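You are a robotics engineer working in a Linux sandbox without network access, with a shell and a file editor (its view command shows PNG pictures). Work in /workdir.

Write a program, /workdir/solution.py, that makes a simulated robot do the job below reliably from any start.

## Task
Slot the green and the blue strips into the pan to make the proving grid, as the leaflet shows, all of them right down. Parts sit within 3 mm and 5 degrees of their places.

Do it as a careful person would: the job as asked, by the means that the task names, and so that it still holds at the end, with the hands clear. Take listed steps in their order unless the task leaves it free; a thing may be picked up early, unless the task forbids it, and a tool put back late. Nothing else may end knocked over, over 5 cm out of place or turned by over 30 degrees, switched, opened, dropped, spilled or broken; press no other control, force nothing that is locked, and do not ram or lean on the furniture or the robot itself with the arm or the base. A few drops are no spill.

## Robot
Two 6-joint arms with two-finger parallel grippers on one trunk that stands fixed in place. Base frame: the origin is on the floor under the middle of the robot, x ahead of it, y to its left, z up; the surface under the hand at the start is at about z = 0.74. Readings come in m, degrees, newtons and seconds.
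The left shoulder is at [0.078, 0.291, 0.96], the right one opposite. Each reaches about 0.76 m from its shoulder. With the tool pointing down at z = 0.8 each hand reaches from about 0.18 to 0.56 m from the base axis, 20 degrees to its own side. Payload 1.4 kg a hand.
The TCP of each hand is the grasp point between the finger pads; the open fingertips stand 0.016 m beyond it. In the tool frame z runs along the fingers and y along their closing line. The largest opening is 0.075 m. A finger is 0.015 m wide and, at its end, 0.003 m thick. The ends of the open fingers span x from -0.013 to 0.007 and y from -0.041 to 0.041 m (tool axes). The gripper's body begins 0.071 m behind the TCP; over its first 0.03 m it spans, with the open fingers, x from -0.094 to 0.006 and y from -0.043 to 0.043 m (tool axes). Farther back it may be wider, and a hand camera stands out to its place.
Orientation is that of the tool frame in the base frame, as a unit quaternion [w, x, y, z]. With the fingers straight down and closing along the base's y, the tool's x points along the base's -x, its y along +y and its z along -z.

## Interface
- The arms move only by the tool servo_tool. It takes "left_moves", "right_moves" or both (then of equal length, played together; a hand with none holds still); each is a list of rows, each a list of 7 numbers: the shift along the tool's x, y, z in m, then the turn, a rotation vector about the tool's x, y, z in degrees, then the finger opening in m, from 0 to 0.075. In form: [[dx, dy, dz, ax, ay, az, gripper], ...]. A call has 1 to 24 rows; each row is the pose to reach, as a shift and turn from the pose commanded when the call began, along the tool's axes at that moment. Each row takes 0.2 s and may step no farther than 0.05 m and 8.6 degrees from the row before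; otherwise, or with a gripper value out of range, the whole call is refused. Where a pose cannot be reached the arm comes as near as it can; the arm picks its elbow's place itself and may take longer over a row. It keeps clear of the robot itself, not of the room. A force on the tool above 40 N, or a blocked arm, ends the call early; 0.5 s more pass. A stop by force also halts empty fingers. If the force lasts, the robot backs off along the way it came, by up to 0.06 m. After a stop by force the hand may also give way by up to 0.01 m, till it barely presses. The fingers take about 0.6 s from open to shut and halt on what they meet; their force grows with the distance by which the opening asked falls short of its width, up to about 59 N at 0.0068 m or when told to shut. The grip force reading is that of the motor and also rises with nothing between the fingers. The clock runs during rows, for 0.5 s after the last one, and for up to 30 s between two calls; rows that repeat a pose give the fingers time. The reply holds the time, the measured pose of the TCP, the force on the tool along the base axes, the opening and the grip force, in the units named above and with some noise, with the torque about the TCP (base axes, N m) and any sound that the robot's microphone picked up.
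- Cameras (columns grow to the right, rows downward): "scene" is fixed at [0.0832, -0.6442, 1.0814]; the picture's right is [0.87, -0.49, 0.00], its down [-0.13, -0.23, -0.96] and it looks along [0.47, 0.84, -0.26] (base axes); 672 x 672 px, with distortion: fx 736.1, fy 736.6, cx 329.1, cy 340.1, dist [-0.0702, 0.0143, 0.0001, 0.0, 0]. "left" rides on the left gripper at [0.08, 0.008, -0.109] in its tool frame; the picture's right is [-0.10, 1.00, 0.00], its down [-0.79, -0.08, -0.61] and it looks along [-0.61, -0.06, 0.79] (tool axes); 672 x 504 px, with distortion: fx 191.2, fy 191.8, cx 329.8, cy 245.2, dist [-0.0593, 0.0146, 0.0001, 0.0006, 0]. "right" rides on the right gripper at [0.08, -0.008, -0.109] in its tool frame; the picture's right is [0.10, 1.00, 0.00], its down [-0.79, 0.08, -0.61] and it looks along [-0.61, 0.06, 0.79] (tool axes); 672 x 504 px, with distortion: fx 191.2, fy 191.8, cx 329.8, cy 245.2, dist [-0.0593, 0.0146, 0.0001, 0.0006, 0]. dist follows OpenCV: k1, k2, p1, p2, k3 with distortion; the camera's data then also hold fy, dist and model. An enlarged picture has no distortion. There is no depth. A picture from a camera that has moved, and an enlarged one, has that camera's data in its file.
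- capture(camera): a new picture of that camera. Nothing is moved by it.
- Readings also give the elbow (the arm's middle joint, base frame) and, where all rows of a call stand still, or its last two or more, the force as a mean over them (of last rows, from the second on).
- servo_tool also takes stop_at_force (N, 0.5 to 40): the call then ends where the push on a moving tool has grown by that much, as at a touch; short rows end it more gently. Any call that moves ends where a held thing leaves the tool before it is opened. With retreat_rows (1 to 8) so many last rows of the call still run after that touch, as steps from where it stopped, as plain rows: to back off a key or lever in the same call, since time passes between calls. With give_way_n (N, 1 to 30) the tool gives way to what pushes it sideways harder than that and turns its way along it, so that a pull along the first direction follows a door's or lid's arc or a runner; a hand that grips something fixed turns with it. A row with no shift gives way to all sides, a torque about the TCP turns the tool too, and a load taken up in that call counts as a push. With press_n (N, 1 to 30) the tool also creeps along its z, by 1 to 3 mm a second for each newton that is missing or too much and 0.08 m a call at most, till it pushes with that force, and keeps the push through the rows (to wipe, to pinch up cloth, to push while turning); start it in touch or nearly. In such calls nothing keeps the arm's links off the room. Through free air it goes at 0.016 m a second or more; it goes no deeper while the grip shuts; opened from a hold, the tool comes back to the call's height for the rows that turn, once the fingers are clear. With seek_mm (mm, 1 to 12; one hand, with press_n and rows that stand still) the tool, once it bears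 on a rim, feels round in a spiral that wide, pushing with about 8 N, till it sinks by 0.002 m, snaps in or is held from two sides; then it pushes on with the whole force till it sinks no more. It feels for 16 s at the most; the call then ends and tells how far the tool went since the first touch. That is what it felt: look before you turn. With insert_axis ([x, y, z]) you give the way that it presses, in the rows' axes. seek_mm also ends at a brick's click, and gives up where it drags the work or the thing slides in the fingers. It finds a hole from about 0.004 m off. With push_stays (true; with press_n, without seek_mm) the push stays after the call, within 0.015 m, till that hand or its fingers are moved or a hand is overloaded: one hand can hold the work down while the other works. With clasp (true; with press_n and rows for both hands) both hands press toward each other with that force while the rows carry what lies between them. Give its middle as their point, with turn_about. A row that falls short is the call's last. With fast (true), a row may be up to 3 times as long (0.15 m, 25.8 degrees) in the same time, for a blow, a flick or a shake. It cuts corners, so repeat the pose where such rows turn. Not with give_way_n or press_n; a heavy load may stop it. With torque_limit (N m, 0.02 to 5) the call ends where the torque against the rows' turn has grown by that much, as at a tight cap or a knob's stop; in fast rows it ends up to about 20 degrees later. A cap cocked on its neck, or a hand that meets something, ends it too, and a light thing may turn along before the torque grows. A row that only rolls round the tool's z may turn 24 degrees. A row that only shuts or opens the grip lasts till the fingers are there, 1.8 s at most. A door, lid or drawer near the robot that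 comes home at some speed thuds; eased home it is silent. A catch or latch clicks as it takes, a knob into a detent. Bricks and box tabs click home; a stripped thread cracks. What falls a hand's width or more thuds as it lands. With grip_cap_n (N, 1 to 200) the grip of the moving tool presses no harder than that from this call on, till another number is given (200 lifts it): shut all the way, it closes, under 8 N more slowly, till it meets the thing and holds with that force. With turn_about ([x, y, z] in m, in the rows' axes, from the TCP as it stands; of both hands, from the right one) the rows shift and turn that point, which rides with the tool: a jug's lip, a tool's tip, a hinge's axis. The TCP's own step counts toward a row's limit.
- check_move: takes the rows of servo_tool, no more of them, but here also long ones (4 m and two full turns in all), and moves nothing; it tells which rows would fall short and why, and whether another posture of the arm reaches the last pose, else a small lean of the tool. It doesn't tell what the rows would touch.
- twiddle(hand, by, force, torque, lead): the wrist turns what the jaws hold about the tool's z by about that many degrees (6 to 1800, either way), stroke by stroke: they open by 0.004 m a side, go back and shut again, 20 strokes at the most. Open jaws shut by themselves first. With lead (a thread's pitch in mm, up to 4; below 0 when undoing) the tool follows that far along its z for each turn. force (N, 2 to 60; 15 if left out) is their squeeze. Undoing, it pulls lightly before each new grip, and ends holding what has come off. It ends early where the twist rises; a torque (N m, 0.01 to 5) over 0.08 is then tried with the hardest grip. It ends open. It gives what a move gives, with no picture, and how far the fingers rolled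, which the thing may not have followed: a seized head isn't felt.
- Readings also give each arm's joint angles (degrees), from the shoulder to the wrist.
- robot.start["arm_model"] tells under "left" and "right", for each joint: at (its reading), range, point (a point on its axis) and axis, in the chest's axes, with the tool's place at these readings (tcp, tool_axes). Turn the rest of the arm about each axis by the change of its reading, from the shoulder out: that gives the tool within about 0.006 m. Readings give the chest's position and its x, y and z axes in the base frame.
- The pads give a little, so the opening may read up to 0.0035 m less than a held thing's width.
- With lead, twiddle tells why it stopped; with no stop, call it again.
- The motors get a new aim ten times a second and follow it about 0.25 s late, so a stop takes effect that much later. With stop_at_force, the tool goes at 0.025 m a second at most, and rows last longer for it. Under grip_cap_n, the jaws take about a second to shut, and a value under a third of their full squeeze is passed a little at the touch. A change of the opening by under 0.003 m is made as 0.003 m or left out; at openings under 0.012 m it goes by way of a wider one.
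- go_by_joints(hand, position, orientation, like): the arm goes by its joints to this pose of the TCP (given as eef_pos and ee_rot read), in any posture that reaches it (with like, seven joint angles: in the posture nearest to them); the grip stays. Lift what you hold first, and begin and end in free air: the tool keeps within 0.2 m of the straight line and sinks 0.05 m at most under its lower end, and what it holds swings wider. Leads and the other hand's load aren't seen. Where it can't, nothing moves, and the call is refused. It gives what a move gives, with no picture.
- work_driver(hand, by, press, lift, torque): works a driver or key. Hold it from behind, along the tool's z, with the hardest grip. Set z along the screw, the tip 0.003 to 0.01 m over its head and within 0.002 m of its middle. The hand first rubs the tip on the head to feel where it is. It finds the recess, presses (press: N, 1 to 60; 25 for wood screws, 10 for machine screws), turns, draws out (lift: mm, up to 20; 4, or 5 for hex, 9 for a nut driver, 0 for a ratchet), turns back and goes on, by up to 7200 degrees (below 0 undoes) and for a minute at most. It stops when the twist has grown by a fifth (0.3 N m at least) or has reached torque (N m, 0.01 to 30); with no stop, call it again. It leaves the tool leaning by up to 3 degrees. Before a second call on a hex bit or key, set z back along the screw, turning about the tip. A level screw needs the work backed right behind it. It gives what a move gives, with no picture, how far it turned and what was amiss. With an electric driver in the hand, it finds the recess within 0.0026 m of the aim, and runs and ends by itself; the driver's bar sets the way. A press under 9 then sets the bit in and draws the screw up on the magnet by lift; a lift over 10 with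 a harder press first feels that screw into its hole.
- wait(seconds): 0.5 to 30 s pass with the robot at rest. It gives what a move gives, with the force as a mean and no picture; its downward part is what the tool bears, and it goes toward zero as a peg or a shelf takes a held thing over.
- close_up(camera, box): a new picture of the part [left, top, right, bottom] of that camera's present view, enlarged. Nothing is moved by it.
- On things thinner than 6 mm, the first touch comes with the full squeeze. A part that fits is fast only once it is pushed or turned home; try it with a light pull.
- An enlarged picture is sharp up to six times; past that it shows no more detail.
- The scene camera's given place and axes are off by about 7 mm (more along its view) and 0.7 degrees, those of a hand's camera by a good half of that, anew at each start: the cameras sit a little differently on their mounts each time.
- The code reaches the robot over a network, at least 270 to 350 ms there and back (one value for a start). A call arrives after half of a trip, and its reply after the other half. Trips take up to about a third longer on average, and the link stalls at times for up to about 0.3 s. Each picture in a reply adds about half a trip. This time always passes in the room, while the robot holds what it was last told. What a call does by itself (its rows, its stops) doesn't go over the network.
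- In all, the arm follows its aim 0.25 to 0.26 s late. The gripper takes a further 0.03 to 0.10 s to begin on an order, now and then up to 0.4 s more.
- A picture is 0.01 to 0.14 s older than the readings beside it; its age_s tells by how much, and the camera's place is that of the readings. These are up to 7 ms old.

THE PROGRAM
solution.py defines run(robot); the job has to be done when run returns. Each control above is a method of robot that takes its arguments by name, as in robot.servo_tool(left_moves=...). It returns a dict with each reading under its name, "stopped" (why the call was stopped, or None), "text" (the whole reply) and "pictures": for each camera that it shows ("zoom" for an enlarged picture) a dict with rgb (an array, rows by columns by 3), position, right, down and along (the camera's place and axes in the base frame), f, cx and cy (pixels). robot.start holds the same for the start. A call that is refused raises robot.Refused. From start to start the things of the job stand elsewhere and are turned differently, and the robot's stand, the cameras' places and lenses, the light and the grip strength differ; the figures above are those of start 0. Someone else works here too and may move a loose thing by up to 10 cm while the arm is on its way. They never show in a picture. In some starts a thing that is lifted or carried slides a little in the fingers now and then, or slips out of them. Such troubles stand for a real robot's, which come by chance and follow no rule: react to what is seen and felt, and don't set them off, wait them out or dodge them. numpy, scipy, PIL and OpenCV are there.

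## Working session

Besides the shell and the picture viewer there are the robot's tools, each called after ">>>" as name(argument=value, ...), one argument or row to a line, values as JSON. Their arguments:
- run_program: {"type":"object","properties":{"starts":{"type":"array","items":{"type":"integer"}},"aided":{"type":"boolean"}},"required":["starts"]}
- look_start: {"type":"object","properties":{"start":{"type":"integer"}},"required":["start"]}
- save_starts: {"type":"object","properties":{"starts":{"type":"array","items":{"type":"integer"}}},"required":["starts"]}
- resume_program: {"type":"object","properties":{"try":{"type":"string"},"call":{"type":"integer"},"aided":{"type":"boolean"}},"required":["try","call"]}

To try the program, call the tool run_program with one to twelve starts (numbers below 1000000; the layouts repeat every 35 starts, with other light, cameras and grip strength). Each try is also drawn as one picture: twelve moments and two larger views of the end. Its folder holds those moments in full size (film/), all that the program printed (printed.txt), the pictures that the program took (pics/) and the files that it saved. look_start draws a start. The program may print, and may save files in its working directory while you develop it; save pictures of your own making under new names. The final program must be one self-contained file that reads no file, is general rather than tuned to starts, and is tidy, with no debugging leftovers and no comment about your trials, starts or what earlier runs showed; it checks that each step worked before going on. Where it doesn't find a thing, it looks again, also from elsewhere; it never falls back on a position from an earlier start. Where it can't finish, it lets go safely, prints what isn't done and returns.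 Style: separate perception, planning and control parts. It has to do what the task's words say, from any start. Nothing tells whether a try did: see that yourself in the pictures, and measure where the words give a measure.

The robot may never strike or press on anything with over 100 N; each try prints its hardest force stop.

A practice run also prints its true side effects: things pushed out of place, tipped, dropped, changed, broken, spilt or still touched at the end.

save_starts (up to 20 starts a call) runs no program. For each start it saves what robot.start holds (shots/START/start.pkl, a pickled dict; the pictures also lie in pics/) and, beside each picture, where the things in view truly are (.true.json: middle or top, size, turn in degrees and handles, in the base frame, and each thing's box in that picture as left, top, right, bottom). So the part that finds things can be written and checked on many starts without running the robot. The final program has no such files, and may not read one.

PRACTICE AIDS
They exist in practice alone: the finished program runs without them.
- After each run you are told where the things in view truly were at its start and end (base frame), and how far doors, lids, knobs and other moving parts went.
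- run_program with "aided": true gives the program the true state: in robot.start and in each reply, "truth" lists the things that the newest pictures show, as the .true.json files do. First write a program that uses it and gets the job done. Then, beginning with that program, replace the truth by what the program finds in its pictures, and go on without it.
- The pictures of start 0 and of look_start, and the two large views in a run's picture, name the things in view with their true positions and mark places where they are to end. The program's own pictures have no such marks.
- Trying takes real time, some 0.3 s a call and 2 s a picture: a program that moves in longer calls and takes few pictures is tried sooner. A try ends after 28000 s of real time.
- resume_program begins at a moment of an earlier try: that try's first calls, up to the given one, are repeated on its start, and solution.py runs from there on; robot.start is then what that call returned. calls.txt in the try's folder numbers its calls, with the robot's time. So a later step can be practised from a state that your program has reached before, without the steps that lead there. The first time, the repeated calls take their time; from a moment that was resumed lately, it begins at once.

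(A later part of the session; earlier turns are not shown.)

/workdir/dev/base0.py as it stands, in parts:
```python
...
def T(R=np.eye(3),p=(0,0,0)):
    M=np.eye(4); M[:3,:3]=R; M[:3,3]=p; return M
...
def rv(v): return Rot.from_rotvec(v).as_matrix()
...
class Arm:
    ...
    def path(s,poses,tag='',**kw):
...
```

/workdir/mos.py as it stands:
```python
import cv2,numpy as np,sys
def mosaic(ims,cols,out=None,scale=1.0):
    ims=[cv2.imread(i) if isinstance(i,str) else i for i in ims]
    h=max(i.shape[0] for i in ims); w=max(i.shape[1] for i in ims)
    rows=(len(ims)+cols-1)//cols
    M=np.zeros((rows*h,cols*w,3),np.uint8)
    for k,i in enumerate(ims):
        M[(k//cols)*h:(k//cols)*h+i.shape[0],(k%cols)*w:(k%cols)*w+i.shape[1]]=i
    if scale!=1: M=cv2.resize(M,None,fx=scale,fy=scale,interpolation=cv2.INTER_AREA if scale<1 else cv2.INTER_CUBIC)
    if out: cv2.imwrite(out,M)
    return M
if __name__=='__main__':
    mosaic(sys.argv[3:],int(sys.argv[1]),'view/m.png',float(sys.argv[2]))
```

View /workdir/view/a.png

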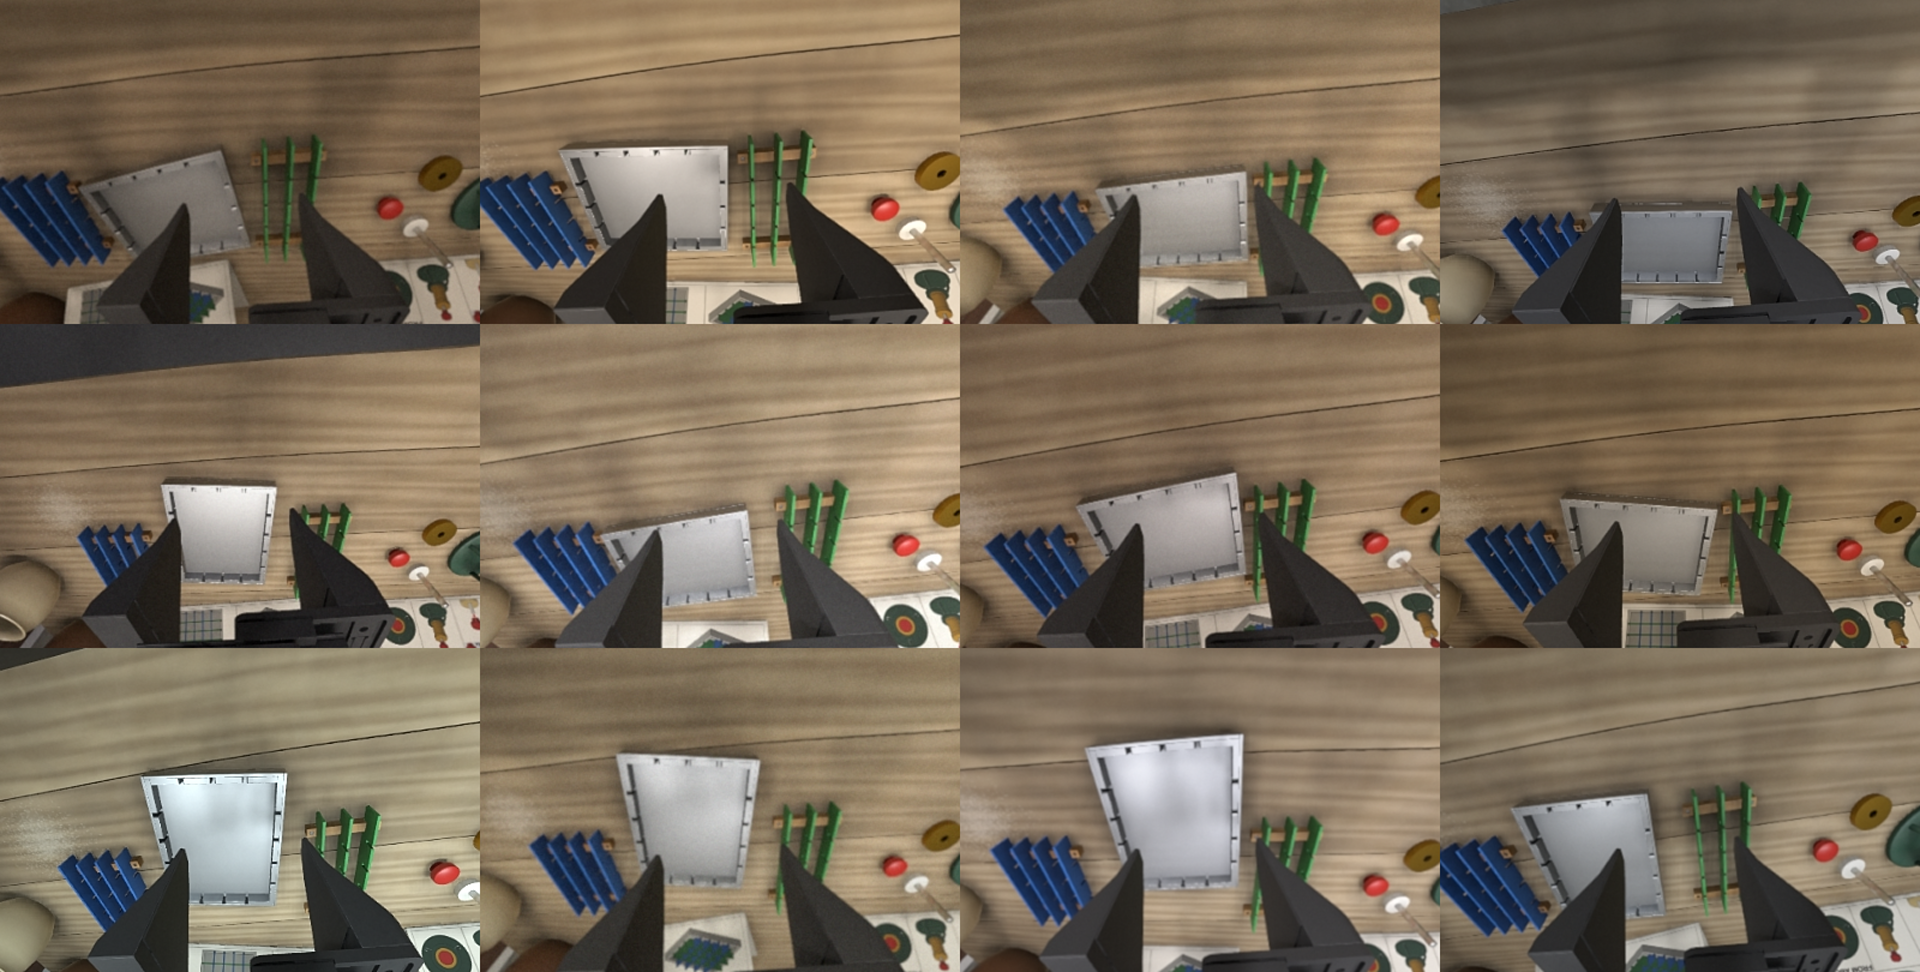

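View /workdir/view/m.png

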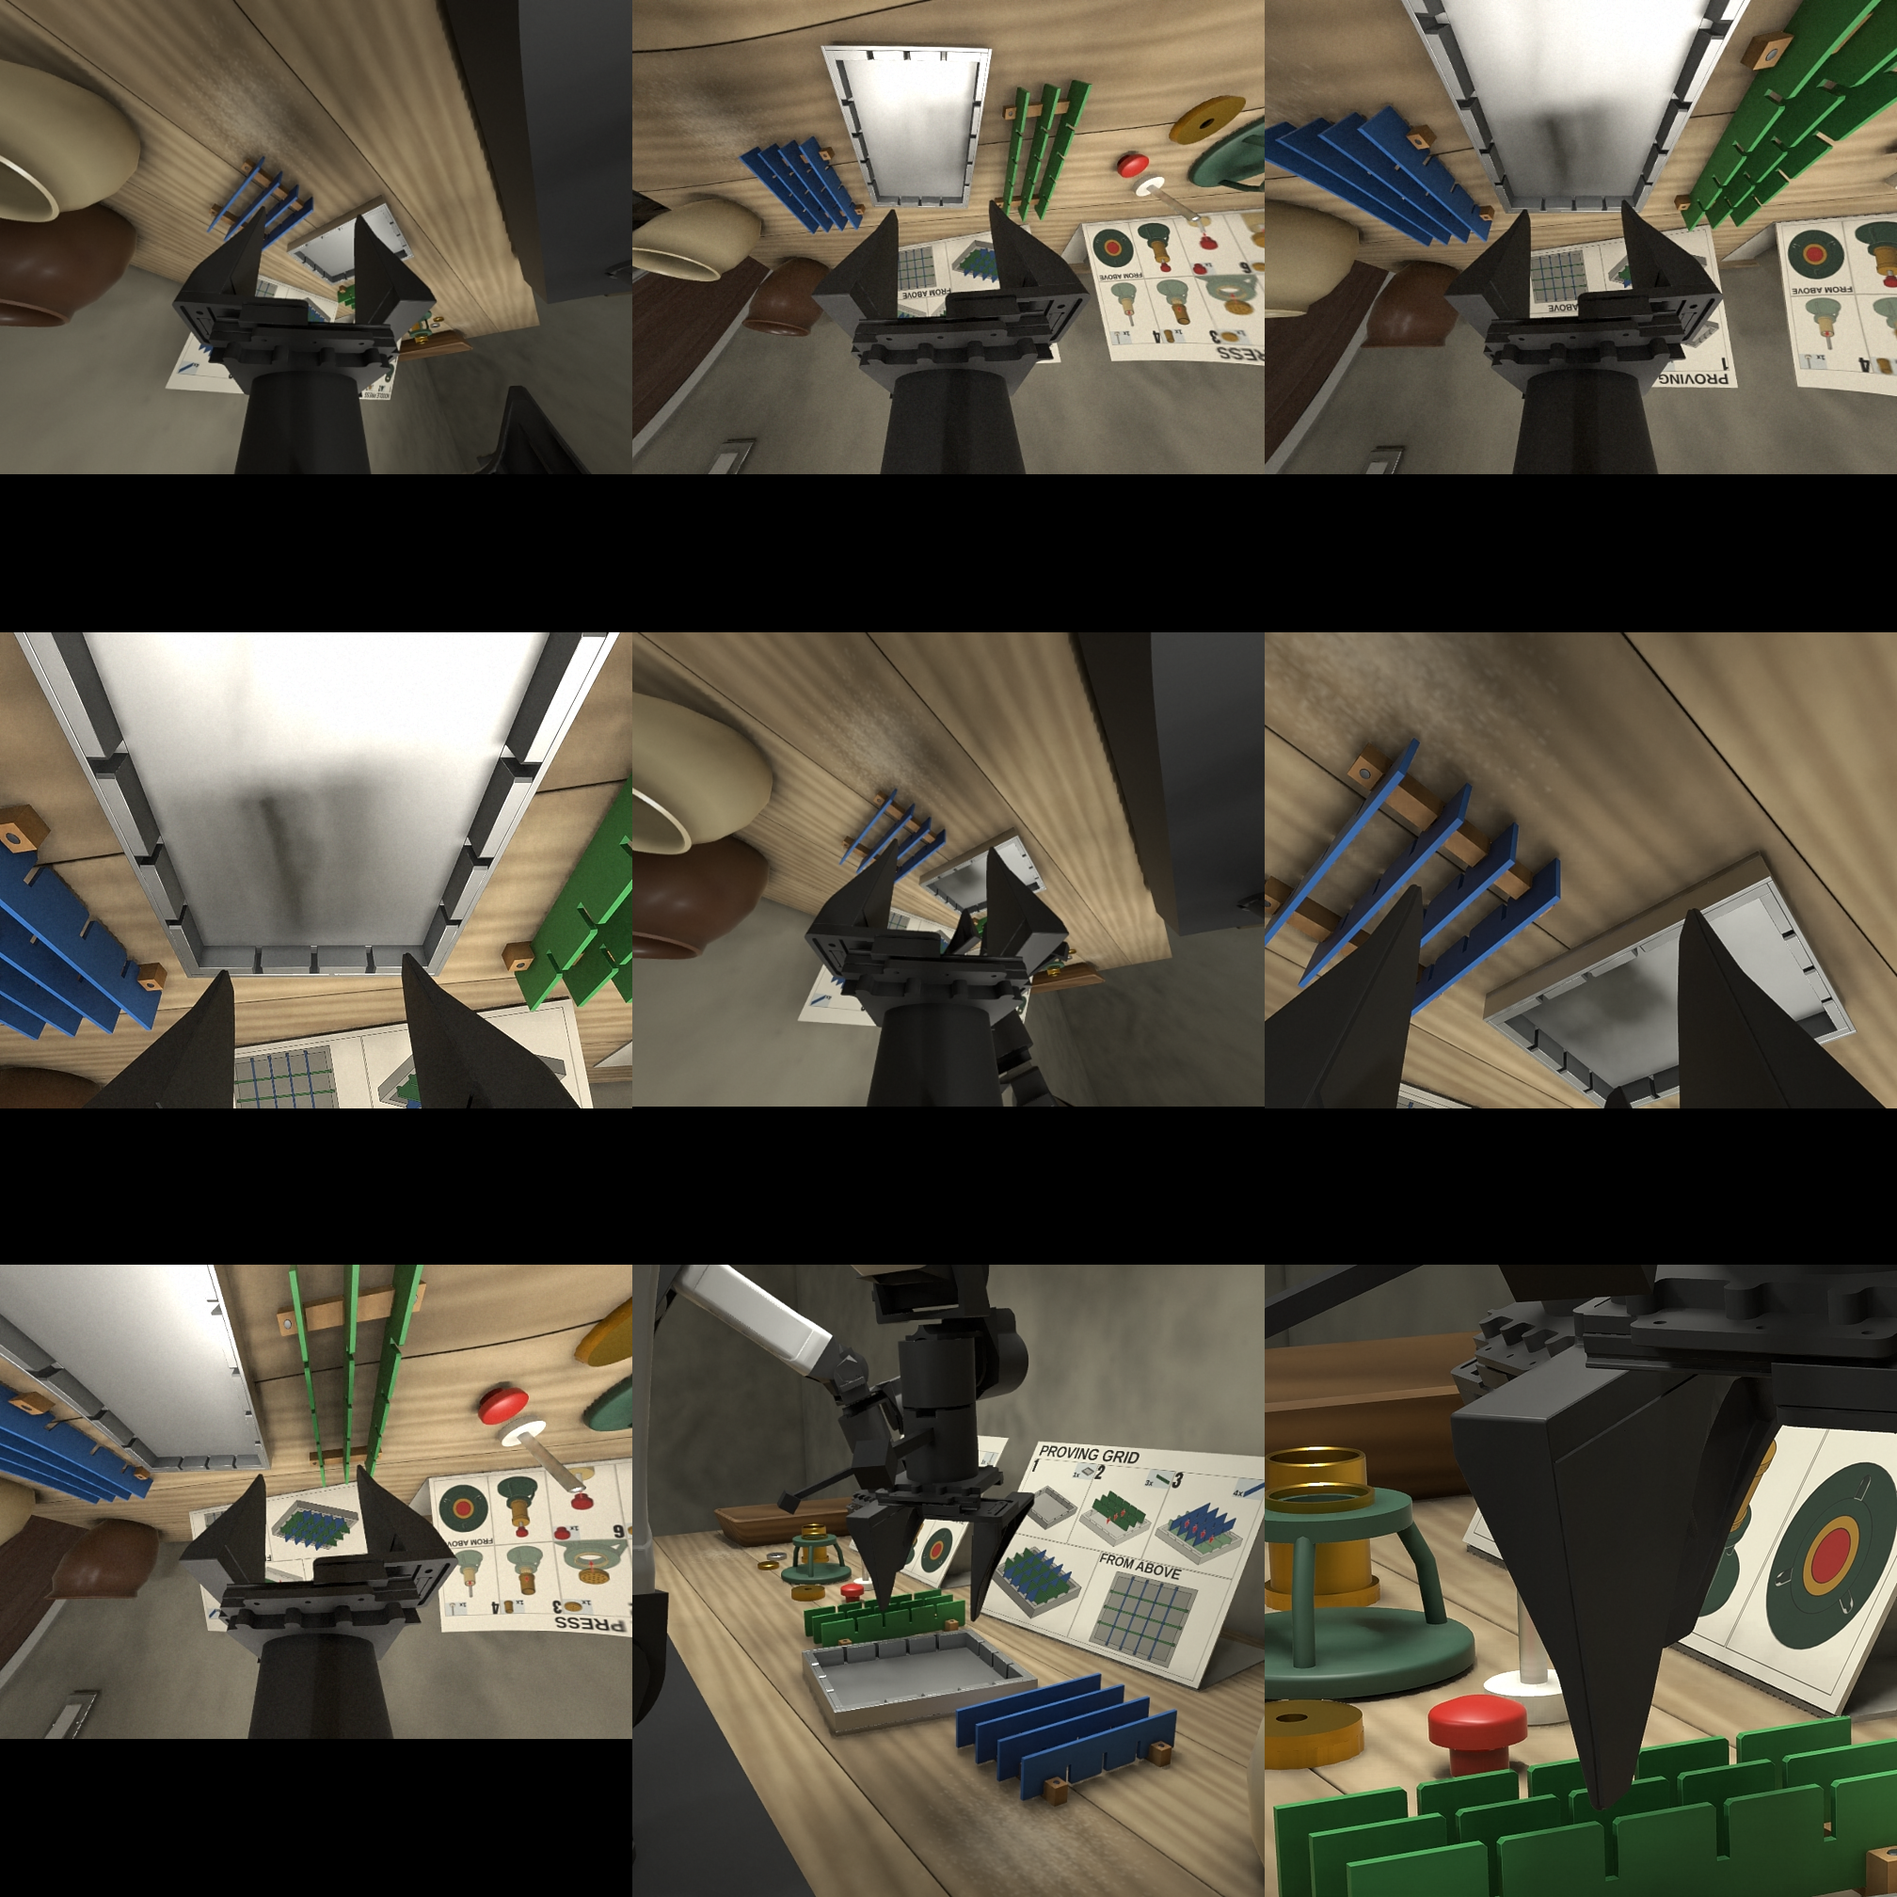

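```bash
cd /workdir; cat > dev/geo.py <<'E'
import sys; sys.path.insert(0,'dev'); sys.path.insert(0,'.')
from base0 import *
from mos import mosaic
from scipy.optimize import least_squares
L=pickle.load(open('runs/004_start0/log.pkl','rb'))
Z={t:r['pictures']['zoom'] for t,r in L[1:6]}
def cam(p): return T(np.array([p['right'],p['down'],p['along']]).T,p['position'])
def proj(p,C,X):
    X=(np.asarray(X)-C[:3,3])@C[:3,:3]; return X[...,:2]/X[...,2:]*p['f']+[p['cx'],p['cy']]
PAN=T(rv([0,0,np.radians(-9)]),[0.436,0.055,0.74])
def W(M,X): return np.asarray(X)/1000@M[:3,:3].T+M[:3,3]
obs=[('pan1',[-117,96,28],[58,171]),('pan1',[-117,-96,28],[255,531]),('pan2',[117,96,28],[221,150]),('pan2',[117,-96,28],[619,446]),('pan1',[-117,-96,4],[257,649])]
BL=T(p=[0.49,-0.218,0.744]); GR=T(p=[0.49,0.21,0.744])
obs2=[('blue',BL,[-91.5,-2,40],[57,368]),('blue',BL,[91.5,-2,40],[628,190]),('blue',BL,[-91.5,-2,0],[54,523]),('green',GR,[-112.5,-2,40],[80,381]),('green',GR,[112.5,-2,40],[648,285])]
def un(x): return cam(Z['pan1'])@T(rv(x[:3]),x[3:6]), PAN@T(rv([0,0,x[6]]),[x[7],x[8],0])
def res(x):
    C,P=un(x)
    return np.concatenate([proj(Z[t],C,W(P,X))-u for t,X,u in obs]+[proj(Z[t],C,W(M,X))-u for t,M,X,u in obs2]+[x[3:6]*100,x[7:]*2000])
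s=least_squares(res,np.zeros(9),x_scale=0.001); print(s.x,s.fun.round(1)); C,P=un(s.x)
def rect(t,M,o,a,b,w,h,k=24):
    u,v=np.meshgrid(np.arange(w*k)/k,np.arange(h*k)/k)
    X=np.array(o)+u[...,None]*np.array(a)+v[...,None]*np.array(b)
    uv=proj(Z[t],C,W(M,X)).astype(np.float32)
    im=cv2.remap(np.ascontiguousarray(Z[t]['rgb'][...,::-1]),uv[...,0],uv[...,1],cv2.INTER_CUBIC)
    im=(255*(im/255)**0.7).astype(np.uint8)
    for i in range(w):
        for j in range(h): cv2.circle(im,(i*k,j*k),2 if i%5==0 and j%5==0 else 0,(0,0,255),-1)
    return im
mosaic([rect('pan1',P,[-73,84,30],[1,0,0],[0,0,-1],20,28),rect('pan1',P,[-73,100,28],[1,0,0],[0,-1,0],20,28),rect('pan1',P,[-120,-32,28],[1,0,0],[0,-1,0],20,28),rect('pan2',P,[100,-72,28],[1,0,0],[0,-1,0],20,28),
 rect('green',GR,[-73,-2,45],[1,0,0],[0,0,-1],20,28),rect('blue',BL,[-52,-2,25],[1,0,0],[0,0,-1],20,28),rect('blue',BL,[-96.5,-2,25],[1,0,0],[0,0,-1],20,28),rect('pan2',GR,[97.5,-2,25],[1,0,0],[0,0,-1],20,28)],4,'view/a.png')
E
python3 dev/geo.py
```

```text
[ 4.10148677e-03  8.34216529e-03  6.98674799e-03 -3.41112318e-03
  5.77535511e-03  6.07363708e-03  6.85367277e-03 -2.78614791e-05
  9.95732547e-04] [-0.5 -4.2 -2.  -2.4  0.3 -1.1  0.3  0.4  2.2  6.3  0.7 -1.6 -0.9 -0.2
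 -0.8 -0.4  0.9  1.1 -0.1  2.4 -0.3  0.6  0.6 -0.1  2. ]
```

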